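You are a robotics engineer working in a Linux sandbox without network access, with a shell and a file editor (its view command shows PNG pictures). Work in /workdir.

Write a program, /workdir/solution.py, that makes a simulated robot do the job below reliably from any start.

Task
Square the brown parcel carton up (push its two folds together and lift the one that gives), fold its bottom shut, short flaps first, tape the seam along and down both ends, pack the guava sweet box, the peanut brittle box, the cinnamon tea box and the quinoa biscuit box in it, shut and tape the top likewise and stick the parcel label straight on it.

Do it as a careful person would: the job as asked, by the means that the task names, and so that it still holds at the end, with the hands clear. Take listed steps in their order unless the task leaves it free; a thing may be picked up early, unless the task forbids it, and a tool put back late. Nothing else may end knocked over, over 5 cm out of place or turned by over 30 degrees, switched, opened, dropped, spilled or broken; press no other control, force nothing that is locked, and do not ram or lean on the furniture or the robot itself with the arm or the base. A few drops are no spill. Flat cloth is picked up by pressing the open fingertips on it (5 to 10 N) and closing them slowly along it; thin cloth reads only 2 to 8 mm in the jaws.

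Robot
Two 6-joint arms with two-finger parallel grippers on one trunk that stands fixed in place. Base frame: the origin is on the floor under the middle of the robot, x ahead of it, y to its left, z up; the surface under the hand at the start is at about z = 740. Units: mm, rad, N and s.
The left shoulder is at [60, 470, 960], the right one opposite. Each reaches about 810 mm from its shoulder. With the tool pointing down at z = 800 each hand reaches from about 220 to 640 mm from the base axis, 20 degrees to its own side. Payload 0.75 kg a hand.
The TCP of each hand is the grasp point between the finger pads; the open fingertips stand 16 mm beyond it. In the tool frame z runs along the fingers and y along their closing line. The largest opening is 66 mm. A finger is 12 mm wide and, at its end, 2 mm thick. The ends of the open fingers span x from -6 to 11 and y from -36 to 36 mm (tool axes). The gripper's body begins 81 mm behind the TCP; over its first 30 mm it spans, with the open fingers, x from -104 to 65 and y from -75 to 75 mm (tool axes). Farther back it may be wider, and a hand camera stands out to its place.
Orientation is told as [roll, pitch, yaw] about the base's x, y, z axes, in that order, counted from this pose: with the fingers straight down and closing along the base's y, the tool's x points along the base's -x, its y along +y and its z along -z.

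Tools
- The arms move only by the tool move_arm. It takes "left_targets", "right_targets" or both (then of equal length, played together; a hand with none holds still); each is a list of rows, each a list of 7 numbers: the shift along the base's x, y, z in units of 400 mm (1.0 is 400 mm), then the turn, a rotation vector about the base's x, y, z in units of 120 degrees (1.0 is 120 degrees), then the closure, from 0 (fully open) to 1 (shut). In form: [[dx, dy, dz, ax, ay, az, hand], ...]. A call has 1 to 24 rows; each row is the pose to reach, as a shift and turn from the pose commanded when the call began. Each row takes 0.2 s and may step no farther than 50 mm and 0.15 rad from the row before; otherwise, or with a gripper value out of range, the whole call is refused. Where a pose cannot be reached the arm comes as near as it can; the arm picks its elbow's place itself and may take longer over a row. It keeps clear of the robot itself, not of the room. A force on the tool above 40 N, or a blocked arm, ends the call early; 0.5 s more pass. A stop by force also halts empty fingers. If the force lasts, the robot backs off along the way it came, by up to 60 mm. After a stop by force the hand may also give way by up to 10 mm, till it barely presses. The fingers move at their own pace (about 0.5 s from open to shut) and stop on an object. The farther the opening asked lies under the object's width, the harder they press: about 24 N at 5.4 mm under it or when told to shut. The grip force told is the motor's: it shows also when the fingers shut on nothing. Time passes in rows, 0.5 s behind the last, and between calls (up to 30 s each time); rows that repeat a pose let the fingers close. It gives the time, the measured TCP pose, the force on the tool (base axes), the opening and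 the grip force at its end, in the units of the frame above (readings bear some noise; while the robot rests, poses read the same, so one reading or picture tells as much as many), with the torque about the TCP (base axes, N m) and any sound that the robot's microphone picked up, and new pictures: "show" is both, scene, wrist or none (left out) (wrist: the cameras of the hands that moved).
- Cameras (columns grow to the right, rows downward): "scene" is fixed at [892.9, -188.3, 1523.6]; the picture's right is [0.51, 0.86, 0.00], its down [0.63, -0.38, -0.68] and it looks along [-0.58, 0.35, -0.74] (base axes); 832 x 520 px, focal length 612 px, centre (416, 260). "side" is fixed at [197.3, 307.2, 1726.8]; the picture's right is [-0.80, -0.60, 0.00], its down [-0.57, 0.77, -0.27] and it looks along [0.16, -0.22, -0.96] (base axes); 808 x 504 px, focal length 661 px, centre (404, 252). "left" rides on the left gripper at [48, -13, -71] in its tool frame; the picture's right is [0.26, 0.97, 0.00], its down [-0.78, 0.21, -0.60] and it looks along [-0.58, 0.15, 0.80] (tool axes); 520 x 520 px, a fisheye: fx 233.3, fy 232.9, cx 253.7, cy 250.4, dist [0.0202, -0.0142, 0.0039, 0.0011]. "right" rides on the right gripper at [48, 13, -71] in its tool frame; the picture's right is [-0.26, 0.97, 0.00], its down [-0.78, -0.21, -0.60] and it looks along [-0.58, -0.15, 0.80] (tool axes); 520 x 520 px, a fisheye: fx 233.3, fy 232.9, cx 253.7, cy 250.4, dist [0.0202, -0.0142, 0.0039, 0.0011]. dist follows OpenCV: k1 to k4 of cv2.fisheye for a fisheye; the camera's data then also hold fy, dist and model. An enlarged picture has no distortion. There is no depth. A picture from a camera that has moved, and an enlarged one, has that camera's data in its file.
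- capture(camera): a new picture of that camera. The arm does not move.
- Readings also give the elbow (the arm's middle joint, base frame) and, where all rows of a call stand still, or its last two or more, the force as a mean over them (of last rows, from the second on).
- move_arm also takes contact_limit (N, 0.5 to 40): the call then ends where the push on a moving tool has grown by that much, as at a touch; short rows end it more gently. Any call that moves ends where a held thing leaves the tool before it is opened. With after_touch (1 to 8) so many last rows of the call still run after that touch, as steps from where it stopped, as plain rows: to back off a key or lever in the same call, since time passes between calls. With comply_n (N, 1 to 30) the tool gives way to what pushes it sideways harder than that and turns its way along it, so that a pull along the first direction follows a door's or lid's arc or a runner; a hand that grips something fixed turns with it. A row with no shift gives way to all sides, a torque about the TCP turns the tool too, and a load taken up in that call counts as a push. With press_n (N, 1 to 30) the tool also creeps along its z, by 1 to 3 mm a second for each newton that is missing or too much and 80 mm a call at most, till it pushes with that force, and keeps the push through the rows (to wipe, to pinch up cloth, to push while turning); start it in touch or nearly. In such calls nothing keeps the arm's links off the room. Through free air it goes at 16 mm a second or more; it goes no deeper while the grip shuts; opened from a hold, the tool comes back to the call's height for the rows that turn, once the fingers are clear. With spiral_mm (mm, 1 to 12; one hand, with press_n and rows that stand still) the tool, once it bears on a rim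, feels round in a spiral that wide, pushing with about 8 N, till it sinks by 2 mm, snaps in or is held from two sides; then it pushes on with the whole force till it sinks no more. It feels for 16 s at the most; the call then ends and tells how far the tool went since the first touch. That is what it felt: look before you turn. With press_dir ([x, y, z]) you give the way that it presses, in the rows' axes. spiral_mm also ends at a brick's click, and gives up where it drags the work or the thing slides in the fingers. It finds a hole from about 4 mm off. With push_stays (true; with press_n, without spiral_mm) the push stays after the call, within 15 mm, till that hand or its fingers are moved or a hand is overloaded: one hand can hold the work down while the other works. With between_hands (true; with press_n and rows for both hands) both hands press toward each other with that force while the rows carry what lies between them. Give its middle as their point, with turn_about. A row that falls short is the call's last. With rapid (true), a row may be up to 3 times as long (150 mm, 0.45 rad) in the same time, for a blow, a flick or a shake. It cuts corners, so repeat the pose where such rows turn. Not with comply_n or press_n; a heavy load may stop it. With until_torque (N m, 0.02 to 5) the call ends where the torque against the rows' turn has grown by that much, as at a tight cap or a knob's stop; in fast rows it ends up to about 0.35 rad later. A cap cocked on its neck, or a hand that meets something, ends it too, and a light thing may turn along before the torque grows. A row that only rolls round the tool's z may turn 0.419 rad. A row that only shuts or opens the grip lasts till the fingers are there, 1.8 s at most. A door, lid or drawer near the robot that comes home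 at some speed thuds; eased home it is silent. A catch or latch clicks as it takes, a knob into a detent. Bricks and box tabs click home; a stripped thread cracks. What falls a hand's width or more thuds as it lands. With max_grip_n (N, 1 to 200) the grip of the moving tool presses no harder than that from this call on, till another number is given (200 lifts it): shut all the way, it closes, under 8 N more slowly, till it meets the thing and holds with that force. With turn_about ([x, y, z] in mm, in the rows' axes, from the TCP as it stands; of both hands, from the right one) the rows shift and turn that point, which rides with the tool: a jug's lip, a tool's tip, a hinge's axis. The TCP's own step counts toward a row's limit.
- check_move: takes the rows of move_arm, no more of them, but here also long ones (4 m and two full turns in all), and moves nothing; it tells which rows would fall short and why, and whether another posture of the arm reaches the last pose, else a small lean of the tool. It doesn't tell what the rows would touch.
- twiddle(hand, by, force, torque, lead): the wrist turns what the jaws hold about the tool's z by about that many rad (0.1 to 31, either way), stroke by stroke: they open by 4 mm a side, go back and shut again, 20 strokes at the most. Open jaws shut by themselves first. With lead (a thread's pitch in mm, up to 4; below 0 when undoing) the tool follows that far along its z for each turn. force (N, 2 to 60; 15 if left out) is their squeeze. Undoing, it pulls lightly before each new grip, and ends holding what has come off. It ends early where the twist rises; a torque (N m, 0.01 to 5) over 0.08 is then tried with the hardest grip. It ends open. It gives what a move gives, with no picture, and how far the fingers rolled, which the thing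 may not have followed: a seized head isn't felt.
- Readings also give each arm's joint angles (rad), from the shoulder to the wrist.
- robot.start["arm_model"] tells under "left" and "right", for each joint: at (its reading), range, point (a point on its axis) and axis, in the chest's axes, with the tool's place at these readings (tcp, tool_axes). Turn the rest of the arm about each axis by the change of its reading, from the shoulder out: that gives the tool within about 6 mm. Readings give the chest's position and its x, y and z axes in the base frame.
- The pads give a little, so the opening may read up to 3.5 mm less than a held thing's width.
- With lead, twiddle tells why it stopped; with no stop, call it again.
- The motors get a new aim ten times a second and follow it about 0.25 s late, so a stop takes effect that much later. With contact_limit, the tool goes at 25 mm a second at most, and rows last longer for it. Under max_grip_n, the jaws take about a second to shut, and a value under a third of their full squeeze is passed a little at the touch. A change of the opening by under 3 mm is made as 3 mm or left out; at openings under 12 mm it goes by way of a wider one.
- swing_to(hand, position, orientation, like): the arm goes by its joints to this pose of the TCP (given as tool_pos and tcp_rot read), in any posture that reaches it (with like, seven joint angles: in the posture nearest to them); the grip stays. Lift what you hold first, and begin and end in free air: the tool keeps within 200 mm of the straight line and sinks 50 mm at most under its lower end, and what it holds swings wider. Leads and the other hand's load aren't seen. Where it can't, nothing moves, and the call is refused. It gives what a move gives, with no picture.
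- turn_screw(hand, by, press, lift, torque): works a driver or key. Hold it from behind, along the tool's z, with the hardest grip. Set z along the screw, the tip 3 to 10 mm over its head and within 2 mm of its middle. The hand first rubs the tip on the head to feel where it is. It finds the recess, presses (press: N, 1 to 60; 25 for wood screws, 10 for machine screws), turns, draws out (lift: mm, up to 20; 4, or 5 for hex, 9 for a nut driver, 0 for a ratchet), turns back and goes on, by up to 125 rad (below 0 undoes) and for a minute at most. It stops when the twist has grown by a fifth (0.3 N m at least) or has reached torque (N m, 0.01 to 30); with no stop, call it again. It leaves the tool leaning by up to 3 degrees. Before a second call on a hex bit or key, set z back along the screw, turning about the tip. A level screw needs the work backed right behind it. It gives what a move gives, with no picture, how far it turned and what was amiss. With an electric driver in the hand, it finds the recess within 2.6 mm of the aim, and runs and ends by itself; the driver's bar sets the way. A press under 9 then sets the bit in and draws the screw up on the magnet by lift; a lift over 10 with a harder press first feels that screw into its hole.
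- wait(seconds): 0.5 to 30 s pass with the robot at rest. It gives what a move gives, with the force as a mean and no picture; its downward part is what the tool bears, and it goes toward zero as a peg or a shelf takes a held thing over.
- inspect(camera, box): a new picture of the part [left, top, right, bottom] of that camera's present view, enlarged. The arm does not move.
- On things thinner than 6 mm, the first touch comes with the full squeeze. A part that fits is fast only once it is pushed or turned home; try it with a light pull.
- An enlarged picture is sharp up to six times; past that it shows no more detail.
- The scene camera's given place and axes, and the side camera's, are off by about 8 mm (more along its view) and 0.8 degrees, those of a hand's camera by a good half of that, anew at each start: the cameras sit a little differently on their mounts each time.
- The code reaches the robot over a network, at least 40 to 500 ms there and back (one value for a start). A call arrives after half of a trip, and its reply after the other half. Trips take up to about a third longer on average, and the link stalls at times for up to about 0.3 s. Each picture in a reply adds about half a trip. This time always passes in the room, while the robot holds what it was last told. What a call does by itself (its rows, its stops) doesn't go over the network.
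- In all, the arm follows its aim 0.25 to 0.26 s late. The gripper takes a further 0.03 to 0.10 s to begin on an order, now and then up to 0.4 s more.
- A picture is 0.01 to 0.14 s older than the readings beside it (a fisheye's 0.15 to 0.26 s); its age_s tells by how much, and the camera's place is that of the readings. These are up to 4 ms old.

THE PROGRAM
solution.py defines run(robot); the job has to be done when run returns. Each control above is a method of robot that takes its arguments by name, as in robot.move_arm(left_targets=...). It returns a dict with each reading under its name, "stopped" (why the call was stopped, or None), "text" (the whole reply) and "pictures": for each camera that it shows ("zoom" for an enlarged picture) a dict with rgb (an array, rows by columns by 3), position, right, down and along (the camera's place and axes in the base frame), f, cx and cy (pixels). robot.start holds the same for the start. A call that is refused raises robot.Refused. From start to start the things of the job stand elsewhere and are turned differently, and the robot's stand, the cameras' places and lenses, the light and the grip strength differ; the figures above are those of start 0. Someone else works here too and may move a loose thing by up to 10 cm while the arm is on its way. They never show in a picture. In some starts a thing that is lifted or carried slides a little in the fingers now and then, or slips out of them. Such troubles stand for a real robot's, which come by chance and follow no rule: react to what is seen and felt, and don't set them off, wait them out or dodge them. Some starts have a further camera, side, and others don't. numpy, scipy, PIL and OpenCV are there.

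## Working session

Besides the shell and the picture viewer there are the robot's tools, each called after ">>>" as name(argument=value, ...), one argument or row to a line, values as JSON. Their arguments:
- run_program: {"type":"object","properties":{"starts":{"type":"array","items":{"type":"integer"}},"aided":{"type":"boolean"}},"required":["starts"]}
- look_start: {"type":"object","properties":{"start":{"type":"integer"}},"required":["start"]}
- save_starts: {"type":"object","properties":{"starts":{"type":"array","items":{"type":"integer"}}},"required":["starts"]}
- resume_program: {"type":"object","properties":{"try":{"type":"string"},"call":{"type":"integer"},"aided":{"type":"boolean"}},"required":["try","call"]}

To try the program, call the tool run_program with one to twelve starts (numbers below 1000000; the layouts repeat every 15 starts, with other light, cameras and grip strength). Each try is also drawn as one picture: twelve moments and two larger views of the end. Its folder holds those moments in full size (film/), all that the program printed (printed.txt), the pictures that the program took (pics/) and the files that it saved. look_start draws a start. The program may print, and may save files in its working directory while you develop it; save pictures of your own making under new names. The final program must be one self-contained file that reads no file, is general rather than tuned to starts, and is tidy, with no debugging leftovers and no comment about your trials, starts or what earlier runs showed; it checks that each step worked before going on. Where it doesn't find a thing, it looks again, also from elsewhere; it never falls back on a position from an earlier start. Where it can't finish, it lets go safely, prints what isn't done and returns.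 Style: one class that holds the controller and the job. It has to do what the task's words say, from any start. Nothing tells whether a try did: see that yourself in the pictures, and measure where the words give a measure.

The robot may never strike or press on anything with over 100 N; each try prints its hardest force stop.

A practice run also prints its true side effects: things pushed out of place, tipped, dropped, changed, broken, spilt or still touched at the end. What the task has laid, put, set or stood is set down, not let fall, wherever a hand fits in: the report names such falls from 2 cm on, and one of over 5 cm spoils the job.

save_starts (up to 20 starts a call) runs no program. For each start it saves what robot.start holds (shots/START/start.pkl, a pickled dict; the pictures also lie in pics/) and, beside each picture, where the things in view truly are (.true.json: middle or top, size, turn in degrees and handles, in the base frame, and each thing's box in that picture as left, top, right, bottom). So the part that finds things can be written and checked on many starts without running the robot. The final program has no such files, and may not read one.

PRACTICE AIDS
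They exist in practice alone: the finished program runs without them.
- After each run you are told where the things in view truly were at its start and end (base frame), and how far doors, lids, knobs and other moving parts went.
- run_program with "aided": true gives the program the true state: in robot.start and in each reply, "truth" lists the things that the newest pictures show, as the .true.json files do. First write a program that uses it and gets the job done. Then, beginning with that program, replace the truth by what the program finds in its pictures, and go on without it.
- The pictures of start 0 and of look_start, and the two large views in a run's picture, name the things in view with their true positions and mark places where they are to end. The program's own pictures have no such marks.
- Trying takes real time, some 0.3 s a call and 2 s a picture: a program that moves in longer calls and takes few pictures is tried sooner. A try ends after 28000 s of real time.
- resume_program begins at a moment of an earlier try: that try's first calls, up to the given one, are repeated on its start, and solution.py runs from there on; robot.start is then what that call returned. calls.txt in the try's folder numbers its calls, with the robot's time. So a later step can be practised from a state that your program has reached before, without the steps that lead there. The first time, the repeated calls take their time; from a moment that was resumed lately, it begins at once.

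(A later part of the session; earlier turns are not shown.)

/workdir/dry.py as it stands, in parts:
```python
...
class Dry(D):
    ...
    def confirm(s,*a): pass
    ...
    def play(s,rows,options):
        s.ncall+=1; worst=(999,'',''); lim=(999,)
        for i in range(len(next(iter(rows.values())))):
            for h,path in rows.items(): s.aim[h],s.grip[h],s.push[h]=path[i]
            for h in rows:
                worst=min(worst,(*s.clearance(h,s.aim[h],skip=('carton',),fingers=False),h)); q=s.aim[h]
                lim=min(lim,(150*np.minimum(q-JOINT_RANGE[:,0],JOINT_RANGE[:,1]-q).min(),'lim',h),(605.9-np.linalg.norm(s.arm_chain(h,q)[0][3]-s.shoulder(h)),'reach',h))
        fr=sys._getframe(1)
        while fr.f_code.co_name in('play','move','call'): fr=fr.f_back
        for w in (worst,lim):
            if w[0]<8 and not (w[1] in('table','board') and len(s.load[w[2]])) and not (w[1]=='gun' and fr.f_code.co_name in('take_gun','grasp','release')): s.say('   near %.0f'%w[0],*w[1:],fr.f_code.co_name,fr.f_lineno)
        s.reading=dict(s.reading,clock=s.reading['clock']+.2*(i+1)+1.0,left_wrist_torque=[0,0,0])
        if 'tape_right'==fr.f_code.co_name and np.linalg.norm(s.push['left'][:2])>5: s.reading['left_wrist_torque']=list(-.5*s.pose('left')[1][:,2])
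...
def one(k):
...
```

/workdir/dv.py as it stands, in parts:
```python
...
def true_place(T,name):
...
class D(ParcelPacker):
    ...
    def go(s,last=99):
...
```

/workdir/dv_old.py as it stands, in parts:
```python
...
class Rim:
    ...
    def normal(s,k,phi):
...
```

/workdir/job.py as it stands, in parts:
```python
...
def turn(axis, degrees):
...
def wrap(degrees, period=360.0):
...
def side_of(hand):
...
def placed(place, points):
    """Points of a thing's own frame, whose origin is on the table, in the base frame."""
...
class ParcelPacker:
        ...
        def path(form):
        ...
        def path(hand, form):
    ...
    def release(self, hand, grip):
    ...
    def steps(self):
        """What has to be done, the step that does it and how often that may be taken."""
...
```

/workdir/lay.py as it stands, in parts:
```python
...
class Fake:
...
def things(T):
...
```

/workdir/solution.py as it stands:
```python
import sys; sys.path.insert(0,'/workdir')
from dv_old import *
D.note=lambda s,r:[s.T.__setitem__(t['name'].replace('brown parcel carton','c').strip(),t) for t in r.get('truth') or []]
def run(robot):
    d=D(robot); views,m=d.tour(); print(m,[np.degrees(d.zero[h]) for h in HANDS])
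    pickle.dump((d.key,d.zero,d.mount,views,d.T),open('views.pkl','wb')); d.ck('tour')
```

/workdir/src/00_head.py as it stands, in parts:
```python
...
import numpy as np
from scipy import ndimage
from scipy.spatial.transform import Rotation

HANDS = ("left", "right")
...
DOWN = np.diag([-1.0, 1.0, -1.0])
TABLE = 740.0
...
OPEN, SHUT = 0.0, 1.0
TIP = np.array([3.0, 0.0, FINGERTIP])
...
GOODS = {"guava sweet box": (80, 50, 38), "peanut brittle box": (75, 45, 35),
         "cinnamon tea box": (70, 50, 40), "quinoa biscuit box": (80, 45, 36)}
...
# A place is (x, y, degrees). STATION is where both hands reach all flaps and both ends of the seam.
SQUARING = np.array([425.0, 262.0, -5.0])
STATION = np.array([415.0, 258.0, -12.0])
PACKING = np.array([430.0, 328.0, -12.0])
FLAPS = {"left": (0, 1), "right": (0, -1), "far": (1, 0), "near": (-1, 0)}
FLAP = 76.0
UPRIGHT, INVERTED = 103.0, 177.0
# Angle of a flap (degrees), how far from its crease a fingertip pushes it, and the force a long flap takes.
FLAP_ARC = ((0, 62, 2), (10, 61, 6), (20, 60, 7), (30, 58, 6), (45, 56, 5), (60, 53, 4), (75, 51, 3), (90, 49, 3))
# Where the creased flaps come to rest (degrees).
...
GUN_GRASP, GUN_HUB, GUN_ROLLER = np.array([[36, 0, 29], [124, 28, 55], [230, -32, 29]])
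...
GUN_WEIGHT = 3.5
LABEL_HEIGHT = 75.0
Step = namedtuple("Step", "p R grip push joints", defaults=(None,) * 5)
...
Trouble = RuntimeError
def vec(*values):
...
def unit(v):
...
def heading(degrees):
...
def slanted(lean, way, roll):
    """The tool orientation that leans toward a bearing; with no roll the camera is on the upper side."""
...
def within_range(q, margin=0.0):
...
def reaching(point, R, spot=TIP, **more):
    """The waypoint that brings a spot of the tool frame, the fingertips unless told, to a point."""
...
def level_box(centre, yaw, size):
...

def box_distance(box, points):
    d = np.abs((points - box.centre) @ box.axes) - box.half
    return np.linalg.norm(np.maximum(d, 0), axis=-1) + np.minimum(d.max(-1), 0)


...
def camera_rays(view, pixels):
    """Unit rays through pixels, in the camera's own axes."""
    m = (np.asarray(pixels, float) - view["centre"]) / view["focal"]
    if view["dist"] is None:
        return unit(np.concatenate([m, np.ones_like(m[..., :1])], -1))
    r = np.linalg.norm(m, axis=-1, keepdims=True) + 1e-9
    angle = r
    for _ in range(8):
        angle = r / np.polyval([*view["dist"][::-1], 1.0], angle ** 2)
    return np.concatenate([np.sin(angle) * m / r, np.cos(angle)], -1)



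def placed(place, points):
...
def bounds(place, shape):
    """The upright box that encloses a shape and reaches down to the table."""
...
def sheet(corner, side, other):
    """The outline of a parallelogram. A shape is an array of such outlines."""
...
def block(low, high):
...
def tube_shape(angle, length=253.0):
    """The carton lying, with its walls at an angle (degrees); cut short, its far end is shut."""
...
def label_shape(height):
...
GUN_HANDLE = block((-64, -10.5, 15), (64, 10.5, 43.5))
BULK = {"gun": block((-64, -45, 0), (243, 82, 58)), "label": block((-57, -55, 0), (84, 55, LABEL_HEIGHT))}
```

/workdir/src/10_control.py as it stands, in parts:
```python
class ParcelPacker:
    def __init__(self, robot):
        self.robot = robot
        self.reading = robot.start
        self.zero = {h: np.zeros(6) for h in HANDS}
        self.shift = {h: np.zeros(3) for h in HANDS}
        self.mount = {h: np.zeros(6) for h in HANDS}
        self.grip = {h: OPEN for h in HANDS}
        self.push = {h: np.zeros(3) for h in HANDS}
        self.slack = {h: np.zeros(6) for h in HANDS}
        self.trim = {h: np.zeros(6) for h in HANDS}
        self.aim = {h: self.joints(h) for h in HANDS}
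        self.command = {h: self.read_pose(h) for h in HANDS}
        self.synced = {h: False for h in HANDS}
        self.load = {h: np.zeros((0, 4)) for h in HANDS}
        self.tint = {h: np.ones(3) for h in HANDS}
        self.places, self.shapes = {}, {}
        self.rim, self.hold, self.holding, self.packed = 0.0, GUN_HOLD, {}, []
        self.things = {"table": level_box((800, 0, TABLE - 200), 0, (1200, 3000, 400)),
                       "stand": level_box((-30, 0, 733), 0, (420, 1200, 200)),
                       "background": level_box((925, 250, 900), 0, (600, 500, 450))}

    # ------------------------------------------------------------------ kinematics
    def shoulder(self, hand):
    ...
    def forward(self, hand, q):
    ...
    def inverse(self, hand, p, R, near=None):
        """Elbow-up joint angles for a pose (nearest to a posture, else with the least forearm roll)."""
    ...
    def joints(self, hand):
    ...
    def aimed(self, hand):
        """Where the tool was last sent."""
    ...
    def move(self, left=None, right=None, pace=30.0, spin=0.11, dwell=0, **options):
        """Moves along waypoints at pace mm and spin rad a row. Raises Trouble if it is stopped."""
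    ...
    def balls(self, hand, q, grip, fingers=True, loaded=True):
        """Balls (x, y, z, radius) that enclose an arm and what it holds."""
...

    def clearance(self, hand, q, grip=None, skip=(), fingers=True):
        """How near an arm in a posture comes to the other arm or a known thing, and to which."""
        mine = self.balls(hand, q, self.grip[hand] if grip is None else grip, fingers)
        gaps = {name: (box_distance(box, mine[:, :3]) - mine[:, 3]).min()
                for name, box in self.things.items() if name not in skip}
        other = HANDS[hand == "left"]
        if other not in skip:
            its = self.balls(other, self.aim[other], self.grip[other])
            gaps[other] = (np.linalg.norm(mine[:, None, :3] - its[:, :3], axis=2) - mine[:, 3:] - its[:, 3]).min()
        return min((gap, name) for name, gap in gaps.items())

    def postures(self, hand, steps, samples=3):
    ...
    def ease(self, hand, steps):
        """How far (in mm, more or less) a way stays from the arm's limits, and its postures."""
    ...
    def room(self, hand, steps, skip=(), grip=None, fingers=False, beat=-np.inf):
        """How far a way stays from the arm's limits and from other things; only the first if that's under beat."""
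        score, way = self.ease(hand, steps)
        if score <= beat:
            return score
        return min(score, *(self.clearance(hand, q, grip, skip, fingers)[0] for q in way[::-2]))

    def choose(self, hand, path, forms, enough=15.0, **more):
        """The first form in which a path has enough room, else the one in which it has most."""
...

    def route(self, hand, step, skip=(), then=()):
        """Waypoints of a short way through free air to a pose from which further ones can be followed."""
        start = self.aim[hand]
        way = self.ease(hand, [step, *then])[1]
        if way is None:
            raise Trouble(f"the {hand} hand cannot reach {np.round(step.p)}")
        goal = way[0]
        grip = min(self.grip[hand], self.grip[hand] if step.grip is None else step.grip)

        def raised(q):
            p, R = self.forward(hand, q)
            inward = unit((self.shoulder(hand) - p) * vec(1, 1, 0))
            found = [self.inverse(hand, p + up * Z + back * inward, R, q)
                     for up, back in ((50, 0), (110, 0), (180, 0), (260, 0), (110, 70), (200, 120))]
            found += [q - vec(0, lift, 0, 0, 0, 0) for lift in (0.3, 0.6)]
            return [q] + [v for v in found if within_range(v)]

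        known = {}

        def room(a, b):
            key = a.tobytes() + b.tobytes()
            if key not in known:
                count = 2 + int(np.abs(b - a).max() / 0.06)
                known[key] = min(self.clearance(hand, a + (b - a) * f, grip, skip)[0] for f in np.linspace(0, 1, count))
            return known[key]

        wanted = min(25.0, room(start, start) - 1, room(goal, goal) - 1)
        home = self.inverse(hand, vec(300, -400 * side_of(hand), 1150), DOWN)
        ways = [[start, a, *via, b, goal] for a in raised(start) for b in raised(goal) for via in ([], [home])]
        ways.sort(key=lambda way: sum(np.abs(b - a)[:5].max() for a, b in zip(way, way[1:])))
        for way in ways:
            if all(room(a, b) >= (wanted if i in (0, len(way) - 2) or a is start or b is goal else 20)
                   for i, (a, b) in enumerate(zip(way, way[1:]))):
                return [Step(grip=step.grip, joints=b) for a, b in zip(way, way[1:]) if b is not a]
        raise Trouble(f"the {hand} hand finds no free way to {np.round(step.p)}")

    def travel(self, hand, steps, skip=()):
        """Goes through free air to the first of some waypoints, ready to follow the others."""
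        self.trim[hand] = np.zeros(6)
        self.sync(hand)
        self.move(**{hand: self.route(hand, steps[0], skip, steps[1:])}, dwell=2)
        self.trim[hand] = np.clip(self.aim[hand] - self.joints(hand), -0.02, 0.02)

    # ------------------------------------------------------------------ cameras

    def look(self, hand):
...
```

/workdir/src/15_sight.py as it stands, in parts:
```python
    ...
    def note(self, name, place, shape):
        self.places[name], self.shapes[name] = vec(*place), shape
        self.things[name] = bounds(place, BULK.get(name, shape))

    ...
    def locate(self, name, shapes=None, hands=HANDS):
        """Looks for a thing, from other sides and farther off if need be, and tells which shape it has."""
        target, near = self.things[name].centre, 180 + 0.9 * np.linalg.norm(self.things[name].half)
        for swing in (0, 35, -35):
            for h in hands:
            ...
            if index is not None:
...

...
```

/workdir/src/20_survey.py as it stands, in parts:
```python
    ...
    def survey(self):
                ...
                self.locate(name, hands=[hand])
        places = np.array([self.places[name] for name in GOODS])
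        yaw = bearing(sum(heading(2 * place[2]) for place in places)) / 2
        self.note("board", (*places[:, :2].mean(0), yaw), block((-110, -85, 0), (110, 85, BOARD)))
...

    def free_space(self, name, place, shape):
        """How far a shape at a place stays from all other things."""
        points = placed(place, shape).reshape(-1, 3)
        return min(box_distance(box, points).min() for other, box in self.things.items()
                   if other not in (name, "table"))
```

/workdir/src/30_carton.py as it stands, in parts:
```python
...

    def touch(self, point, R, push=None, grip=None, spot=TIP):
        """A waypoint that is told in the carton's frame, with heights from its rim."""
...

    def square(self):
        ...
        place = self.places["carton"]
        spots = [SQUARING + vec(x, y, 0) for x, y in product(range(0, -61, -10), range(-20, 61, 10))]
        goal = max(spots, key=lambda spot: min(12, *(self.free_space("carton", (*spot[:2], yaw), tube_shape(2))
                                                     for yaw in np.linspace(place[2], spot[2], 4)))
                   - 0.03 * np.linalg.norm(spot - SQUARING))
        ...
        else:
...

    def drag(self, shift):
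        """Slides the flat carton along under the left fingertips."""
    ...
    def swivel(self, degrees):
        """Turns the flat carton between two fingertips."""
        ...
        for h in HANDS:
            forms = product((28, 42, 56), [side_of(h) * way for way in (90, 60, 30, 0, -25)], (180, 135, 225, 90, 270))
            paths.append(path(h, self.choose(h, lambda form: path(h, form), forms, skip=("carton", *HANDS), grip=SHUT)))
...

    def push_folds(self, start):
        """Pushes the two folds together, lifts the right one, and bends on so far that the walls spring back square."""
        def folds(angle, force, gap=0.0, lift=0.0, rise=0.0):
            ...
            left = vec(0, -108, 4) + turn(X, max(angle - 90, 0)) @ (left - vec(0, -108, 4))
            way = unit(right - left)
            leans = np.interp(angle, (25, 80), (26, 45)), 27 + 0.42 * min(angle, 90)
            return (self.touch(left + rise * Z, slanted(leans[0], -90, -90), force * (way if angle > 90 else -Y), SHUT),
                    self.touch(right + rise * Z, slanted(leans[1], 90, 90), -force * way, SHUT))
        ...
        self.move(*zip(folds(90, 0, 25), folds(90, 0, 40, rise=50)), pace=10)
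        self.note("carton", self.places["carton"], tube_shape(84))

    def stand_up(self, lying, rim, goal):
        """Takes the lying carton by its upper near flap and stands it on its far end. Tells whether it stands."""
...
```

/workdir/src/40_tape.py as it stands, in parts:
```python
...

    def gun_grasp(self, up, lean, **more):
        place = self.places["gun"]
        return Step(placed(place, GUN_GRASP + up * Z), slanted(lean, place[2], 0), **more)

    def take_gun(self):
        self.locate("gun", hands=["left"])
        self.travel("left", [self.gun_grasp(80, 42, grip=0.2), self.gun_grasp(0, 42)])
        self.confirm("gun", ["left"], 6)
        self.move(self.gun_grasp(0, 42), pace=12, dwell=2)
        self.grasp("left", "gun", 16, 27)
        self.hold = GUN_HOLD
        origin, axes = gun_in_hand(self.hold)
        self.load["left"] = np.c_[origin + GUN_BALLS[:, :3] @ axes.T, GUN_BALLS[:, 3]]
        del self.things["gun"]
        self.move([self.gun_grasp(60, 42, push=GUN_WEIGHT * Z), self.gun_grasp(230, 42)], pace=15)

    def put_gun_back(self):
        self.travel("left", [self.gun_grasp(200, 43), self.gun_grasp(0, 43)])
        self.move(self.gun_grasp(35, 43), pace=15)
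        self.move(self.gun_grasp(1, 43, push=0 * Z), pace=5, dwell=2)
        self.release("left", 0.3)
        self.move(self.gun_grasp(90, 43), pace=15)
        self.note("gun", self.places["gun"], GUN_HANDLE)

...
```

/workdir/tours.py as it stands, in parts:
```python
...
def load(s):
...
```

```bash
cd /workdir; cat > /tmp/e.py <<'E'
import sys; sys.path.insert(0,'/workdir')
from dry import *
ST=[int(a) for a in sys.argv[2:]]
class Dbg(Dry):
    def play(s,rows,o):
        super().play(rows,o)
        fr=sys._getframe(1)
        while fr.f_code.co_name in('play','move','call'): fr=fr.f_back
        if s.stage in ST:
          for h in rows: print(s.ncall,fr.f_code.co_name,h,len(rows[h]),s.aimed(h)[0].round(),(100*s.aimed(h)[1][:,2]).round(),(s.aim[h]*57.3).round())
k=int(sys.argv[1])
f=(glob.glob(f'/workdir/runs/054_start{k}/views.pkl')+glob.glob(f'/workdir/runs/011_start{k}/views.pkl'))[0]
R=lay.Fake(k); R.Refused=KeyError; d=Dbg(R); d.T0=pickle.load(open(f,'rb'))[4]; d.rng=np.random.default_rng(k); d.go(max(ST)+1)
E
cp /tmp/e.py jt.py; OMP_NUM_THREADS=1 python3 jt.py 11 7 | grep -v right | tail -48
```

```text
   0 == 0 find the things t=0/0
   1 == 1 square the carton t=3/0
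  11    near 2 gun left push_folds 933
  12    near -5 gun left push_folds 934
  13    near -4 gun left push_folds 936
  14    near -4 gun left push_folds 937
  21 == 2 stand it bottom up t=75/1
  36 == 3 fold the bottom's short flaps t=117/1
  47 == 4 crease the bottom's left flap t=153/1
  59 == 6 fold the bottom's long flaps t=190/2
  89 == 7 tape the bottom t=250/2
90 travel left 3 [ 354.  294. 1119.] [ 36. -22. -91.] [ 31. -19. 102.  -0.  72.  -0.]
92 travel left 13 [ 398.  581. 1026.] [ 40.  13. -91.] [-18. -16. 117.  -0.  54.  -0.]
93 travel left 19 [438. 696. 957.] [ 62.  45. -65.] [-28.  -3. 128. -52.   8. -68.]
94 travel left 18 [405. 597. 849.] [ 65. -16. -74.] [ -36.    8.  138.  -96.  -31. -125.]
95 take_gun left 9 [405. 597. 769.] [ 65. -16. -74.] [ -36.   25.  138.  -69.  -34. -157.]
96 grasp left 1 [405. 597. 769.] [ 65. -16. -74.] [ -36.   25.  138.  -69.  -34. -157.]
97 take_gun left 16 [405. 597. 999.] [ 65. -16. -74.] [ -36.  -13.  126. -135.  -47.  -76.]
98 travel left 16 [ 454.  650. 1280.] [94. 34.  5.] [-28. -24. 111. -86.  -8. -57.]
99 travel left 16 [ 469.  650. 1242.] [ 75.  49. -45.] [-18. -15.  92. -20.  43. -31.]
100 travel left 14 [ 456.  441. 1224.] [ 53. -39. -75.] [-10.  -9.  77.  29.  81. -12.]
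105 tape_left left 11 [ 418.  264. 1144.] [ 56. -26. -79.] [ 32. -13.  96.  -5.  59.  24.]
106 tape_left left 4 [ 418.  264. 1132.] [ 56. -26. -79.] [ 32. -13.  98.  -5.  57.  25.]
107 tape_left left 18 [ 440.  366. 1125.] [ 54. -35. -76.] [  7. -16. 104.  20.  57.  -5.]
108 tape_left left 18 [ 460.  460. 1103.] [ 48. -63. -61.] [-21.  -6. 104.  53.  72. -31.]
109 tape_left left 22 [ 471.  511. 1065.] [ 45. -78. -43.] [-32.   7. 103.  65.  83. -39.]
110 tape_left left 22 [ 479.  550. 1016.] [ 43. -87. -24.] [-37.  21. 100.  72.  92. -44.]
111 tape_left left 20 [483. 569. 966.] [ 42. -90.  -7.] [-40.  33.  98.  77.  98. -46.]
112 tape_left left 14 [483. 568. 918.] [ 42. -90.  -7.] [-39.  39.  98.  77.  97. -52.]
113 tape_left left 13 [ 486.  582. 1055.] [ 45. -77. -44.] [-38.  16.  91.  62.  90. -41.]
114 tape_left left 12 [ 478.  546. 1180.] [ 52. -46. -72.] [-28.   1.  77.  40.  85. -29.]
116 travel left 6 [ 456.  441. 1224.] [ 53. -39. -75.] [-10.  -9.  77.  29.  81. -12.]
136 travel left 17 [ 394.  561. 1144.] [ 63. -27. -73.] [-35. -20. 105.  37.  73.  63.]
137 travel left 17 [405. 597. 969.] [ 66. -16. -73.] [-37. -10. 130.  52.  42.  95.]
138 put_gun_back left 11 [405. 597. 804.] [ 66. -16. -73.] [-37.  18. 139. 102.  33.  34.]
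139 put_gun_back left 9 [405. 597. 770.] [ 66. -16. -73.] [-37.  26. 138. 112.  35.  22.]
140 release left 4 [405. 597. 770.] [ 66. -16. -73.] [-37.  26. 138. 112.  35.  22.]
141 put_gun_back left 6 [405. 597. 859.] [ 66. -16. -73.] [-37.   7. 138.  83.  32.  56.]
142 travel left 19 [420. 405. 988.] [ 38. -40. -83.] [ -3. -10. 122.  33.  50.  38.]
143 travel left 19 [ 359.  292. 1083.] [ 36. -22. -91.] [ 31. -18. 108.  -0.  65.   0.]
146 travel left 18 [ 452.  431. 1092.] [-15. -69. -71.] [ -13.   14.   76.   42.  107. -109.]
 147 END stage 8 t=453
```

```bash
cd /workdir; cat > /tmp/l.py <<'E'
import sys; sys.path.insert(0,'/workdir')
from dry import *
for k in (0,1,5,8,11):
    f=(glob.glob(f'/workdir/runs/054_start{k}/views.pkl')+glob.glob(f'/workdir/runs/011_start{k}/views.pkl'))[0]
    T=pickle.load(open(f,'rb'))[4]
    p=true_place(T,'label'); t=T['label feeder']; print(turn(Z,-p[2])@(t['centre']-placed(p,0*Z)),t['size'],wrap(t['yaw']-p[2]),T['parcel label']['size'], T['goods board']['size'],T['red tape gun']['size'])
E
python3 /tmp/l.py; ls runs/052_start11/pics | head -30; cat runs/052_start11/solution.py; cat runs/051_start11/solution.py
```

```text
[26.1  0.7 37. ] [110.0, 118.0, 75.0] -90.0 [76.0, 114.0, 0.0] [220.0, 170.0, 9.0] [307.0, 125.0, 58.0]
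[26.5  0.5 37. ] [110.0, 118.0, 75.0] -90.0 [76.0, 114.0, 0.0] [220.0, 170.0, 9.0] [307.0, 125.0, 58.0]
[25.7  0.2 37. ] [110.0, 118.0, 75.0] -90.0 [76.0, 114.0, 0.0] [220.0, 170.0, 9.0] [307.0, 125.0, 58.0]
[26.   0.1 37. ] [110.0, 118.0, 75.0] -90.0 [76.0, 114.0, 0.0] [220.0, 170.0, 9.0] [307.0, 125.0, 58.0]
[25.6 -0.2 37. ] [110.0, 118.0, 75.0] -90.0 [76.0, 114.0, 0.0] [220.0, 170.0, 9.0] [307.0, 125.0, 58.0]
496_zoom.json
496_zoom.png
497_scene.json
497_scene.png
498_side.json
498_side.png
502_zoom.json
502_zoom.png
504_zoom.json
504_zoom.png
506_zoom.json
506_zoom.png
508_zoom.json
508_zoom.png
510_zoom.json
510_zoom.png
512_zoom.json
512_zoom.png
514_zoom.json
514_zoom.png
import sys; sys.path.insert(0,'/workdir')
from dv import *
def run(robot):
    d=D(robot,ck='051_start11/laid'); O,F,th=truth_frame(d); r=Rim(O,F); top=r.C+2*Z; ax=np.stack([r.a,r.b,Z],1)
    def lab(k,P=top,size=110,cams=('scene',)):
        d.see(k,P,size,cams); t=d.T['parcel label']; print('   tip',(tipof(d,'left')-top)@ax,d.force('left'),d.width('left'),'label',(t['centre']-top)@ax,t['yaw'],t['tilt'],vec(*t['foot_top_z'])-top[2])
    def ori(e,p): return tool_axes(leaning(e,90-p),x=np.cross(e,Z))
    def g(b,z,p,**k): return at(top+b*r.b+z*Z,ori(r.b,p),**k)
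    H=top-28*r.a-5*r.b; way=heading(68); RR=tool_axes(leaning(way,68),x=Z)
    d.travel('right',at(H+40*Z-20*way,RR,grip=1),then=[at(H,RR)],skip=('left',))
    d.move(right=[at(H+10*Z,RR),at(H,RR,push=-7*Z)],pace=5,dwell=2); d.rep('hold',['right']); lab('hold'); d.ck('hold')
    d.move(g(-56,10,25,grip=.8),dwell=3); lab('open')
    for b in (-62,-70,-80,-95):
        d.move(g(b,9,25),pace=2,dwell=1); lab(f'b{-b}')
    d.ck('free')
    d.move(g(-130,30,25),pace=8,dwell=1); lab('b130')
import sys; sys.path.insert(0,'/workdir')
from dv import *
def run(robot):
    d=D(robot,ck='050_start11/over'); O,F,th=truth_frame(d); r=Rim(O,F); top=r.C+2*Z; ax=np.stack([r.a,r.b,Z],1)
    d.see('feeder',vec(540,-33,780),90)
    def lab(k,P=top,size=110,cams=('scene',)):
        d.see(k,P,size,cams); t=d.T['parcel label']; print('   tip',(tipof(d,'left')-top)@ax,d.force('left'),d.width('left'),'label',(t['centre']-top)@ax,t['yaw'],t['tilt'],vec(*t['foot_top_z'])-top[2])
    def ori(e,p): return tool_axes(leaning(e,90-p),x=np.cross(e,Z))
    def g(b,z,p,**k): return at(top+b*r.b+z*Z,ori(r.b,p),**k)
    d.move(g(-42,62,15),pace=6,dwell=2); lab('z62')
    d.move(g(-42,48,15),pace=4,dwell=2); lab('z48')
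    d.move(g(-50,30,15),pace=4,dwell=2); lab('z30')
    d.move(g(-55,14,20),pace=4,dwell=2); lab('z14')
    d.move(g(-58,4,25),pace=3,dwell=2); lab('z4'); d.ck('laid')
    d.move(g(-58,8,25,grip=.8),dwell=3); lab('open')
    d.move(g(-70,8,25),pace=2,dwell=2); lab('b70')
    d.move(g(-95,4,25),pace=4,dwell=2); lab('b95'); d.ck('free')
    R=tool_axes(leaning(r.b,15),x=r.b)
    d.move([g(-110,50,35,grip=1),at(top+40*Z-20*r.b,R,joints=True),at(top+8*Z-10*r.b,R)])
    d.move(at(top-10*r.b,R,push=-4*Z),pace=3,dwell=1); lab('press')
    d.move([at(top+35*r.b,R),at(top-65*r.b,R)],pace=6,dwell=1); d.move(at(top-65*r.b+100*Z,R,push=0*Z)); lab('smooth',cams=('scene','side','left')); d.ck('end')
```

```bash
cd /workdir; python3 - <<'E'
def sub(f,*pairs):
    s=open(f).read()
    for a,b in zip(pairs[::2],pairs[1::2]):
        assert s.count(a)==1,(f,a,s.count(a))
        s=s.replace(a,b)
    open(f,'w').write(s)
open('ed.py','w').write('''def sub(f,*pairs):
    f='/workdir/src/'+f if '/' not in f else f
    s=open(f).read()
    for a,b in zip(pairs[::2],pairs[1::2]):
        assert s.count(a)==1,(f,a,s.count(a))
        s=s.replace(a,b)
    open(f,'w').write(s)
''')
sub('src/00_head.py',
'''def box_distance(box, points):
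    d = np.abs((points - box.centre) @ box.axes) - box.half
    return np.linalg.norm(np.maximum(d, 0), axis=-1) + np.minimum(d.max(-1), 0)
''','''def distance_to(boxes, points):
    """How far each of some points is from the nearest of some boxes; less than 0 inside one."""
    d = np.array([np.abs((points - box.centre) @ box.axes) - box.half for box in boxes])
    return (np.linalg.norm(np.maximum(d, 0), axis=-1) + np.minimum(d.max(-1), 0)).min(0)
''',
'''BULK = {"gun": block((-64, -45, 0), (243, 82, 58)), "label": block((-57, -55, 0), (84, 55, LABEL_HEIGHT))}''',
'''BULK = {"gun": [GUN_HANDLE, block((64, -26, 0), (180, 82, 58)), block((170, -45, 0), (243, 20, 58))],
        "label": [label_shape(LABEL_HEIGHT), block((-33, -55, 0), (85, 55, LABEL_HEIGHT))]}''',
'''    return np.concatenate([np.sin(angle) * m / r, np.cos(angle)], -1)


''','''    return np.concatenate([np.sin(angle) * m / r, np.cos(angle)], -1)

''')
sub('src/10_control.py',
'''        self.things = {"table": level_box((800, 0, TABLE - 200), 0, (1200, 3000, 400)),
                       "stand": level_box((-30, 0, 733), 0, (420, 1200, 200)),
                       "background": level_box((925, 250, 900), 0, (600, 500, 450))}
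''','''        self.things = {"table": [level_box((800, 0, TABLE - 200), 0, (1200, 3000, 400))],
                       "stand": [level_box((-30, 0, 733), 0, (420, 1200, 200))]}
        self.keep_off(625.0)
''',
'''    def clearance(self, hand, q, grip=None, skip=(), fingers=True):
        """How near an arm in a posture comes to the other arm or a known thing, and to which."""
        mine = self.balls(hand, q, self.grip[hand] if grip is None else grip, fingers)
        gaps = {name: (box_distance(box, mine[:, :3]) - mine[:, 3]).min()
                for name, box in self.things.items() if name not in skip}
''','''    def keep_off(self, x):
        """Marks the table beyond the work as taken."""
        self.things["background"] = [level_box((x + 300, 250, 900), 0, (600, 500, 450))]

    def clearances(self, hand, q, grip=None, skip=(), fingers=True):
        """How near an arm in a posture comes to each known thing, to the other arm, and to tilting its load over."""
        mine = self.balls(hand, q, self.grip[hand] if grip is None else grip, fingers)
        gaps = {name: (distance_to(boxes, mine[:, :3]) - mine[:, 3]).min()
                for name, boxes in self.things.items() if name not in skip}
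        if self.holding.get(hand) == "gun":
            gaps["tilt"] = 60 + 200 * self.forward(hand, q)[1][2] @ vec(1, 0, -0.75)
''',
'''        return min((gap, name) for name, gap in gaps.items())
''','''        return gaps
''',
'''min(score, *(self.clearance(hand, q, grip, skip, fingers)[0] for q in way[::-2]))''',
'''min(score, *(min(self.clearances(hand, q, grip, skip, fingers).values()) for q in way[::-2]))''',
'''            found += [q - vec(0, lift, 0, 0, 0, 0) for lift in (0.3, 0.6)]
''','''            found += [q - vec(0, lift, 0, 0, 0, 0) for lift in (0.3, 0.6) if hand not in self.holding]
''',
'''        known = {}

        def room(a, b):
            key = a.tobytes() + b.tobytes()
            if key not in known:
                count = 2 + int(np.abs(b - a).max() / 0.06)
                known[key] = min(self.clearance(hand, a + (b - a) * f, grip, skip)[0] for f in np.linspace(0, 1, count))
            return known[key]

        wanted = min(25.0, room(start, start) - 1, room(goal, goal) - 1)
''','''        def gaps(q):
            return vec(*self.clearances(hand, q, grip, skip).values())

        def free(a, b):
            key = a.tobytes() + b.tobytes()
            if key not in known:
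                wanted = np.min([gaps(q) - 1 for q in (a, b) if q is start or q is goal] + [0 * gaps(a) + 22], axis=0)
                known[key] = all(np.all(gaps(a + (b - a) * f) >= wanted)
                                 for f in np.linspace(0, 1, 2 + int(np.abs(b - a).max() / 0.06)))
            return known[key]

        known = {}
''',
'''            if all(room(a, b) >= (wanted if i in (0, len(way) - 2) or a is start or b is goal else 20)
                   for i, (a, b) in enumerate(zip(way, way[1:]))):
''','''            if all(map(free, way, way[1:])):
''',
'''        self.move(**{hand: self.route(hand, steps[0], skip, steps[1:])}, dwell=2)
        self.trim''','''        self.move(**{hand: self.route(hand, steps[0], skip, steps[1:])}, dwell=2)
        if np.abs(self.aim[hand] - self.joints(hand)).max() > 0.3:
            self.aim[hand], self.synced[hand] = self.joints(hand), False
            raise Trouble(f"the {hand} arm has come into another posture")
        self.trim''')
sub('src/15_sight.py',
'''        self.things[name] = bounds(place, BULK.get(name, shape))''','''        self.things[name] = [bounds(place, part) for part in BULK.get(name, [shape])]''',
'''        target, near = self.things[name].centre, 180 + 0.9 * np.linalg.norm(self.things[name].half)''',
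'''        target, near = self.things[name][0].centre, 180 + 0.9 * np.linalg.norm(self.things[name][0].half)''')
sub('src/20_survey.py',
'''        return min(box_distance(box, points).min() for other, box in self.things.items()
''','''        return min(distance_to(boxes, points).min() for other, boxes in self.things.items()
''',
'''        places = np.array([self.places[name] for name in GOODS])
''','''        self.keep_off(max(625.0, 15 + placed(self.places["carton"], self.shapes["carton"])[..., 0].max()))
        places = np.array([self.places[name] for name in GOODS])
''')
sub('src/30_carton.py',
'''        goal = max(spots, key=lambda spot: min(12, *(self.free_space("carton", (*spot[:2], yaw), tube_shape(2))
''','''        hands = np.array([sheet(vec(-20, y, z), 40 * X, side * Y) for y, z, side in ((-230, 40, -85), (215, 45, 60))])
        goal = max(spots, key=lambda spot: min(12, self.free_space("carton", spot, hands),
                                               *(self.free_space("carton", (*spot[:2], yaw), tube_shape(2))
''',
'''                                                     for yaw in np.linspace(place[2], spot[2], 4)))''','''                                                 for yaw in np.linspace(place[2], spot[2], 4)))''',
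'''range(0, -61, -10), range(-20, 61, 10))''','''range(0, -61, -10), range(-50, 61, 10))''',
'''product((28, 42, 56), [side''','''product((28, 42, 15, 56), [side''',
'''            way = unit(right - left)
            leans = np.interp(angle, (25, 80), (26, 45)), 27 + 0.42 * min(angle, 90)
''','''            way, drift = unit(right - left), 40 * (np.cos(np.radians(min(angle, 90))) - 1) * Y
            left, right = left + drift, right + drift
            leans = np.interp(angle, (40, 85), (14, 45)), 27 + 0.42 * min(angle, 90)
''',
'''        self.note("carton", self.places["carton"], tube_shape(84))''','''        self.note("carton", self.places["carton"] - 40 * vec(*heading(self.places["carton"][2] + 90)), tube_shape(84))''')
sub('src/40_tape.py',
'''    def gun_grasp(self, up, lean, **more):
        place = self.places["gun"]
        return Step(placed(place, GUN_GRASP + up * Z), slanted(lean, place[2], 0), **more)

    def take_gun(self):
        self.locate("gun", hands=["left"])
        self.travel("left", [self.gun_grasp(80, 42, grip=0.2), self.gun_grasp(0, 42)])
        self.confirm("gun", ["left"], 6)
        self.move(self.gun_grasp(0, 42), pace=12, dwell=2)
''','''    def take_gun(self):
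        """Takes the gun by its handle; it droops till the handle's end rests on the gripper."""
        def path(form):
            place = self.places["gun"]
            return [Step(placed(place, GUN_GRASP + up * Z), slanted(form[1], place[2] + form[0], 0)) for up in (85, 0)]

        self.locate("gun", hands=["left"])
        forms = product((0, 4, -4, 8, -8), (42, 34, 50, 26))
        above, grasp = self.gun_way = path(self.choose("left", path, forms, 10.0, skip=("gun",)))
        self.travel("left", [above._replace(grip=0.2), grasp])
        self.confirm("gun", ["left"], 6)
        self.move(grasp, pace=12, dwell=2)
''',
'''        self.move([self.gun_grasp(60, 42, push=GUN_WEIGHT * Z), self.gun_grasp(230, 42)], pace=15)

    def put_gun_back(self):
        self.travel("left", [self.gun_grasp(200, 43), self.gun_grasp(0, 43)])
        self.move(self.gun_grasp(35, 43), pace=15)
        self.move(self.gun_grasp(1, 43, push=0 * Z), pace=5, dwell=2)
        self.release("left", 0.3)
        self.move(self.gun_grasp(90, 43), pace=15)
''','''        self.move(above._replace(push=GUN_WEIGHT * Z), pace=12)

    def put_gun_back(self):
        above, grasp = self.gun_way
        self.travel("left", self.gun_way)
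        self.move(grasp._replace(p=grasp.p + Z, push=0 * Z), pace=6, dwell=2)
        self.release("left", 0.3)
        self.move(above, pace=15)
''')
sub('/workdir/dry.py','''worst=min(worst,(*s.clearance(h,s.aim[h],skip=('carton',),fingers=False),h))''','''worst=min(worst,(*min((g,n) for n,g in s.clearances(h,s.aim[h],skip=('carton',),fingers=False).items()),h))''')
E
cat > dryall.sh <<'E'
cd /workdir; python3 build.py && OMP_NUM_THREADS=1 python3 dry.py "$@" > /tmp/dry.txt; awk '/^---/{s=$3} /TROUBLE/{print s,$0} /END/{e=e" "s":"$4} END{print e}' /tmp/dry.txt | cut -c1-220
awk '/^---/{s=$3} /near/{k=$4" "$5" "$6" "$7" "$8; if(last[k]!=s){n[k]=n[k]" "s}; last[k]=s; if(!(k in m)||$3<m[k])m[k]=$3} END{for(k in n)print k,"min",m[k],"in",n[k]}' /tmp/dry.txt | sort
E
time bash dryall.sh
```

```text
1   97 TROUBLE the left hand finds no free way to [ 456.  441. 1224.] [('tape', 1210), ('tape_left', 1223), ('travel', 591)]
2   98 TROUBLE the left hand finds no free way to [ 456.  441. 1224.] [('tape', 1210), ('tape_left', 1223), ('travel', 591)]
3  430 TROUBLE the right hand has no room for its next move [('stick_label', 1370), ('choose', 547)]
6  105 TROUBLE the left hand finds no free way to [ 456.  441. 1224.] [('tape', 1210), ('tape_left', 1223), ('travel', 591)]
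9    9 TROUBLE the right hand cannot reach [442.  76. 835.] [('square', 892), ('push_folds', 946), ('travel', 591)]
14   97 TROUBLE the left hand finds no free way to [ 456.  441. 1224.] [('tape', 1210), ('tape_left', 1223), ('travel', 591)]
 0:20 1:7 2:7 3:19 4:20 5:20 6:7 7:20 8:20 9:1 10:20 11:20 12:20 13:20 14:7
cinnamon tea box right push_folds min -3 in  1 4
gun left push_folds 948  min 3 in  2
gun left push_folds 949  min 3 in  2
gun left push_folds 951  min 7 in  2
gun left push_folds 952  min 8 in  2
label right carry 1292  min 5 in  10 11
label right grasp 19  min 8 in  10
label right swivel 925  min 3 in  7
label right swivel 926  min 4 in  7
lim right swivel 926  min 0 in  5
quinoa biscuit box right swivel min 7 in  5
reach left stand_up 986  min 6 in  8
reach right travel 591  min 2 in  12
stand left grasp 19  min -3 in  2 8 10 12
stand left stand_up 980  min -3 in  2 8 10 11 12
stand left stand_up 982  min 3 in  8 12
real	1m1.927s
user	1m55.102s
sys	0m0.395s
```

```bash
cd /workdir; OMP_NUM_THREADS=1 python3 jt.py 1 7 | grep -v right | tail -8;  OMP_NUM_THREADS=1 python3 jt.py 9 1 | tail -12; cat > /tmp/e.py <<'E'
import sys; sys.path.insert(0,'/workdir')
from dry import *
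class Dbg(Dry):
    def route(s,hand,step,skip=(),then=()):
        try: return super().route(hand,step,skip,then)
        except Trouble:
            way=s.ease(hand,[step,*then])[1]
            if way is None:
                for st in [step,*then]: 
                    q=s.inverse(hand,st.p,st.R); print(st.p,None if q is None else q*57.3)
                raise
            home = s.inverse(hand, vec(300, -400 * side_of(hand), 1150), DOWN)
            for a,b in((s.aim[hand],way[0]),(s.aim[hand],home)):
              for f in np.linspace(0,1,9):
                q=a+(b-a)*f; print((q*57.3).round(),sorted((round(g),n) for n,g in s.clearances(hand,q).items())[:3])
            raise
k=int(sys.argv[1])
f=(glob.glob(f'/workdir/runs/054_start{k}/views.pkl')+glob.glob(f'/workdir/runs/011_start{k}/views.pkl'))[0]
R=lay.Fake(k); R.Refused=KeyError; d=Dbg(R); d.T0=pickle.load(open(f,'rb'))[4]; d.rng=np.random.default_rng(k); d.go()
E
cp /tmp/e.py rt.py; OMP_NUM_THREADS=1 python3 rt.py 1 | tail -22; OMP_NUM_THREADS=1 python3 rt.py 9 | tail -26
```

```text
93 travel left 15 [425. 556. 903.] [ 63. -11. -77.] [-24.  -3. 136.  62.  24.  26.]
94 travel left 15 [428. 607. 854.] [ 66.   9. -74.] [-27.   7. 139. 116.  14.  49.]
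95 take_gun left 10 [428. 607. 769.] [ 66.   9. -74.] [-27.  25. 139. 152.  27.  11.]
96 grasp left 1 [428. 607. 769.] [ 66.   9. -74.] [-27.  25. 139. 152.  27.  11.]
97 take_gun left 8 [428. 607. 854.] [ 66.   9. -74.] [-27.   7. 139. 116.  14.  49.]
  97 TROUBLE the left hand finds no free way to [ 456.  441. 1224.] [('tape', 1210), ('tape_left', 1223), ('travel', 591)]
  97 FAILED tape the bottom 
  97 END stage 7 t=274
   1 == 1 square the carton t=3/0
2 travel left 9 [ 398.  235. 1048.] [ 35. -24. -91.] [ 35.  -6. 102.  -0.  58.  -0.]
3 travel right 15 [ 384.   46. 1014.] [ 34.  54. -77.] [58. 26. 72.  0. 43.  0.]
4 travel left 11 [474. 180. 837.] [   0.   -0. -100.] [35. 38. 76.  0. 66. 39.]
5 drag left 22 [428. 277. 775.] [  -0.    0. -100.] [ 28.  31. 105.   0.  45.  32.]
6 drag left 3 [428. 277. 837.] [   0.    0. -100.] [ 28.  23. 103.   0.  54.  32.]
7 travel left 11 [ 347.  322. 1048.] [ 38. -19. -91.] [ 27. -23. 119.  -0.  59.  -0.]
8 travel right 5 [ 337.  100. 1060.] [ 28.  58. -77.] [64. 31. 53.  0. 55.  0.]
9 travel left 12 [414. 485. 829.] [  2. -24. -97.] [-10.  16. 118.  19.  49. -19.]
   9 TROUBLE the right hand cannot reach [442.  76. 835.] [('square', 892), ('push_folds', 946), ('travel', 591)]
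   9 FAILED square the carton 
   9 END stage 1 t=28
  89 == 7 tape the bottom t=252/3
[-27.   7. 139. 116.  14.  49.] [(49, 'table'), (85, 'background'), (89, 'stand')]
[-25.   5. 131. 105.  22.  41.] [(-5, 'background'), (138, 'carton'), (142, 'table')]
[-22.   3. 123.  95.  31.  34.] [(-72, 'background'), (136, 'carton'), (209, 'table')]
[-20.   1. 116.  84.  39.  26.] [(-44, 'background'), (109, 'carton'), (213, 'stand')]
[-18.  -1. 108.  73.  47.  19.] [(-10, 'background'), (93, 'carton'), (185, 'tilt')]
[-16.  -3. 100.  62.  56.  11.] [(34, 'background'), (58, 'carton'), (133, 'tilt')]
[-14.  -5.  93.  51.  64.   3.] [(35, 'carton'), (78, 'background'), (91, 'tilt')]
[-12.  -7.  85.  40.  73.  -4.] [(31, 'carton'), (67, 'tilt'), (116, 'background')]
[-10.  -9.  77.  29.  81. -12.] [(53, 'carton'), (59, 'tilt'), (144, 'background')]
[-27.   7. 139. 116.  14.  49.] [(49, 'table'), (85, 'background'), (89, 'stand')]
[-21.   4. 133. 102.  25.  45.] [(-55, 'background'), (108, 'carton'), (145, 'table')]
[-16.   1. 127.  87.  37.  41.] [(-17, 'background'), (41, 'carton'), (203, 'table')]
[-11.  -2. 121.  73.  49.  37.] [(16, 'carton'), (33, 'background'), (185, 'right')]
[ -5.  -6. 115.  58.  60.  33.] [(-6, 'carton'), (87, 'right'), (107, 'background')]
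[  0.  -9. 109.  44.  72.  28.] [(-23, 'carton'), (84, 'right'), (146, 'background')]
[  6. -12. 103.  29.  83.  24.] [(29, 'carton'), (105, 'right'), (115, 'stand')]
[ 11. -15.  97.  15.  95.  20.] [(70, 'carton'), (105, 'stand'), (147, 'right')]
[ 16. -18.  92.   0. 107.  16.] [(120, 'carton'), (136, 'stand'), (210, 'tilt')]
  97 TROUBLE the left hand finds no free way to [ 456.  441. 1224.] [('tape', 1210), ('tape_left', 1223), ('travel', 591)]
  97 FAILED tape the bottom 
  97 END stage 7 t=274
   1 == 1 square the carton t=3/0
[442.3  76.3 835.4] [49.4 65.4 28.1 20.8 67.3 40.6]
[441.4  88.2 765.4] None
[441.4  88.1 798.2] [49.1 67.  34.1 27.5 57.2 34.5]
[441.4  89.2 822.1] [48.3 62.4 40.2 32.6 53.9 30.3]
[441.2  91.4 844. ] [47.7 59.1 44.3 37.8 51.7 26.3]
[441.   94.4 863.2] [47.1 56.8 47.2 43.2 49.9 22.2]
[440.7  98.3 879.1] [46.7 55.2 49.4 49.  48.3 17.9]
[440.4 102.9 891.3] [46.4 54.3 51.  55.1 47.  13.1]
[440.1 107.9 899.2] [46.2 54.  52.3 61.7 45.9  7.8]
[439.5 116.1 902.8] [46.  55.  53.6 72.6 44.8 -1.5]
[439.5 116.1 902.8] [46.  55.  53.6 72.6 44.8 -1.5]
[439.5 116.1 902.8] [46.  55.  53.6 72.6 44.8 -1.5]
[439.5 116.1 902.8] [46.  55.  53.6 72.6 44.8 -1.5]
[439.5 116.1 902.8] [46.  55.  53.6 72.6 44.8 -1.5]
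[439.5 116.1 902.8] [46.  55.  53.6 72.6 44.8 -1.5]
[439.5 116.1 902.8] [46.  55.  53.6 72.6 44.8 -1.5]
[439.5 116.1 902.8] [46.  55.  53.6 72.6 44.8 -1.5]
[439.5 116.1 902.8] [46.  55.  53.6 72.6 44.8 -1.5]
[439.5 116.1 902.8] [46.  55.  53.6 72.6 44.8 -1.5]
[439.5 116.1 902.8] [46.  55.  53.6 72.6 44.8 -1.5]
[439.5 116.1 902.8] [46.  55.  53.6 72.6 44.8 -1.5]
[439.5 116.1 902.8] [46.  55.  53.6 72.6 44.8 -1.5]
   9 TROUBLE the right hand cannot reach [442.  76. 835.] [('square', 892), ('push_folds', 946), ('travel', 591)]
   9 FAILED square the carton 
   9 END stage 1 t=28
```

```bash
cd /workdir; grep -n "def route" -A42 src/10_control.py | head -5; python3 - <<'E'
from ed import sub
s=open('src/10_control.py').read()
a=s.index('    def route('); b=s.index('    def travel(')
s=s[:a]+'''    def route(self, hand, step, skip=(), then=()):
        """Waypoints of a short way through free air to a pose from which further ones can be followed."""
        way = self.ease(hand, [step, *then])[1]
        if way is None:
            raise Trouble(f"the {hand} hand cannot reach {np.round(step.p)}")
        start, goal = self.aim[hand], way[0]
        grip = min(self.grip[hand], self.grip[hand] if step.grip is None else step.grip)

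        def gaps(q):
            return vec(*self.clearances(hand, q, grip, skip).values())

        def free(i, j):
            wanted = np.min([np.minimum(gaps(nodes[k]) - 1, 22) for k in (i, j)], axis=0)
            fractions = np.linspace(0, 1, 3 + int(np.abs(nodes[j] - nodes[i]).max() / 0.06))
            return all(np.all(gaps(nodes[i] + (nodes[j] - nodes[i]) * f) >= wanted) for f in dice.permutation(fractions))

        dice, nodes = np.random.default_rng(0), [self.inverse(hand, vec(300, -400 * side_of(hand), 1150), DOWN)]
        for q in (start, goal):
            p, R = self.forward(hand, q)
            inward = unit((self.shoulder(hand) - p) * vec(1, 1, 0))
            found = (self.inverse(hand, p + up * Z + back * inward, R, q)
                     for up, back in ((25, 0), (50, 0), (110, 0), (180, 0), (260, 0), (110, 70), (200, 120)))
            nodes += filter(within_range, found)
        nodes += [a + (b - a) * dice.random(6) + dice.normal(0, 0.2, 6)
                  for a, b in dice.choice([start, goal, *nodes], (120, 2))]
        nodes = np.array([start, goal] + [q for q in nodes if within_range(q, 0.03) and gaps(q).min() > 24])
        cost, checked = np.linalg.norm((nodes[:, None] - nodes) * vec(2, 2, 1.5, 1, 1, 0.5), axis=2) + 0.2, set()
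        for _ in range(2000):
            following, legs = csgraph.dijkstra(cost, indices=1, return_predecessors=True)[1], [(0, 0)]
            if following[0] < 0:
                break
            while legs[-1][1] != 1:
                legs.append((legs[-1][1], following[legs[-1][1]]))
            for i, j in legs[1:]:
                if (i, j) not in checked and not free(i, j):
                    cost[i, j] = cost[j, i] = np.inf
                    break
                checked.add((i, j))
            else:
                return [Step(grip=step.grip, joints=nodes[j]) for _, j in legs[1:]]
        raise Trouble(f"the {hand} hand finds no free way to {np.round(step.p)}")

'''+s[b:]
open('src/10_control.py','w').write(s)
sub('00_head.py','from scipy import ndimage\n','from scipy import ndimage\nfrom scipy.sparse import csgraph\n',
'SQUARING = np.array([425.0, 262.0, -5.0])\n','')
s=open('src/30_carton.py').read()
a=s.index('    def touch('); b=s.index('    def drag(')
s=s[:a]+'''    def touch(self, point, R, push=None, grip=None, spot=TIP, place=None):
        """A waypoint that is told in the carton's frame, with heights from its rim."""
        place = self.places["carton"] if place is None else place
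        M = turn(Z, place[2])
        return reaching(placed(place, point + self.rim * Z), M @ R, spot, grip=grip,
                        push=None if push is None else M @ push)

    def square(self):
        """Brings the flat carton to where both hands get at its folds, and opens it. Tells whether it is square."""
        angles = (2, 20, 40, 55, 70, 84, 96)
        angle = angles[self.locate("carton", [tube_shape(a) for a in angles])]
        if angle > 80:
            return True
        place = self.places["carton"]

        def room(spot):
            paths = zip(*(self.folds(a, 0, gap, place=spot) for a, gap in ((2, 9), (30, 0), (60, 0), (90, 0), (140, 0))))
            return min(spot[0] - 385, *(self.room(h, path, ("carton", *HANDS), SHUT, beat=0) for h, path in zip(HANDS, paths)))

        def merit(spot):
            sweep = [(*spot[:2], yaw) for yaw in np.linspace(place[2], spot[2], 4)]
            return (min(15, room(spot), *(self.free_space("carton", there, tube_shape(2)) + 5 for there in sweep))
                    - 0.01 * np.linalg.norm((spot - place) * vec(1, 1, 4)))

        if angle > 2 or room(place) > 5:
            self.push_folds(angle)
            return False
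        spots = product((place[0], 400, 420, 440), (place[1], *range(200, 320, 15)), (place[2], -25, -15, -5, 5))
        goal = max((vec(*spot) for spot in spots), key=merit)
        if np.linalg.norm((goal - place)[:2]) > 12 or goal[2] == place[2]:
            self.drag(goal[:2] - place[:2])
        else:
            self.swivel(goal[2] - place[2])
        return False

'''+s[b:]
a=s.index('    def push_folds('); b=s.index('    def stand_up(')
s=s[:a]+'''    def folds(self, angle, force, gap=0.0, lift=0.0, rise=0.0, place=None):
        """The waypoints at which the fingertips press on the two folds, with the walls at an angle (degrees).
        Past the square the right fold stands, and the left one is lifted."""
        wall = min(angle, 90)
        c, s = np.cos(np.radians(wall)), np.sin(np.radians(wall))
        left, right = vec(0, 112 + 75 * c + gap, 3), vec(0, -112 - 75 * c - gap, 6 + 150 * s + lift)
        left = vec(0, -108, 4) + turn(X, angle - wall) @ (left - vec(0, -108, 4))
        way, shift = unit(right - left), vec(0, DRIFT * (c - 1), rise)
        return (self.touch(left + shift, slanted(np.interp(angle, (40, 85), (14, 45)), -90, -90),
                           force * (way if angle > 90 else -Y), SHUT, place=place),
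                self.touch(right + shift, slanted(27 + 0.42 * wall, 90, 90), -force * way, SHUT, place=place))

    def push_folds(self, start):
        """Pushes the two folds together, lifts the right one, and bends on so far that the walls spring back square."""
        arc = ((15, 12), (25, 9), (35, 6), (45, 5), (55, 4), (65, 3), (75, 3), (90, 3), (100, 6), (110, 6), (120, 6),
               (130, 6), (140, 6), (140, 6), (140, 6), (130, 5), (120, 4), (110, 3), (100, 3), (90, 2))
        folds, arc = self.folds, [self.folds(angle, force) for angle, force in arc if angle > start]
        for h, path in zip(HANDS, zip(folds(start, 0, 9, rise=70), folds(start, 0), *arc)):
            self.travel(h, path)
        self.confirm("carton", HANDS, 7)
        self.move(*folds(start, 0, 9, rise=7), pace=15)
        self.move(*zip(folds(start, 0, 6), folds(start, 3)), pace=3, dwell=2)
        if start < 10:
            self.move(*zip(folds(2, 6, lift=2), folds(2, 8, lift=10), folds(2, 25, lift=10)), pace=3, dwell=4)
        self.move(*zip(*arc), pace=7, dwell=1)
        self.move(*zip(folds(90, 0, 25), folds(90, 0, 35, rise=50)), pace=10)
        place = self.places["carton"]
        self.note("carton", place - DRIFT * heading(place[2] + 90), tube_shape(84))

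'''+s[b:]
open('src/30_carton.py','w').write(s)
sub('00_head.py','FLAP = 76.0\n','FLAP = 76.0\n# How far the carton moves to the right as it opens.\nDRIFT = 25.0\n')
E
time bash dryall.sh
```

```text
288:    def route(self, hand, step, skip=(), then=()):
289-        """Waypoints of a short way through free air to a pose from which further ones can be followed."""
290-        start = self.aim[hand]
291-        way = self.ease(hand, [step, *then])[1]
292-        if way is None:
0    9 TROUBLE the right hand has no room for its next move [('square', 906), ('swivel', 936), ('choose', 549)]
2  232 TROUBLE neither hand can take the cinnamon tea box [('<lambda>', 1459), ('pack', 1337), ('hand_over', 1358)]
3  422 TROUBLE the right hand has no room for its next move [('stick_label', 1387), ('choose', 549)]
 0:1 1:20 2:12 3:19 4:20 5:20 6:20 7:20 8:20 9:20 10:20 11:20 12:20 13:20 14:20
background left put_gun_back 1193  min -38 in  9
background left take_gun 1188  min -38 in  9
background left travel 598  min -38 in  9
guava sweet box right swivel min 8 in  1
label right carry 1309  min 5 in  10 11
label right grasp 19  min 8 in  10
lim left travel 598  min 7 in  1 2 3 4 5 6 7 8 10 11 12 13 14
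lim right push_folds 965  min 6 in  11
lim right push_folds 967  min 6 in  11
lim right swivel 940  min 4 in  1 7
quinoa biscuit box right swivel min -3 in  5
reach left carry 1315  min 8 in  9
reach left travel 598  min 8 in  9
real	2m42.306s
user	4m59.051s
sys	0m0.390s
```

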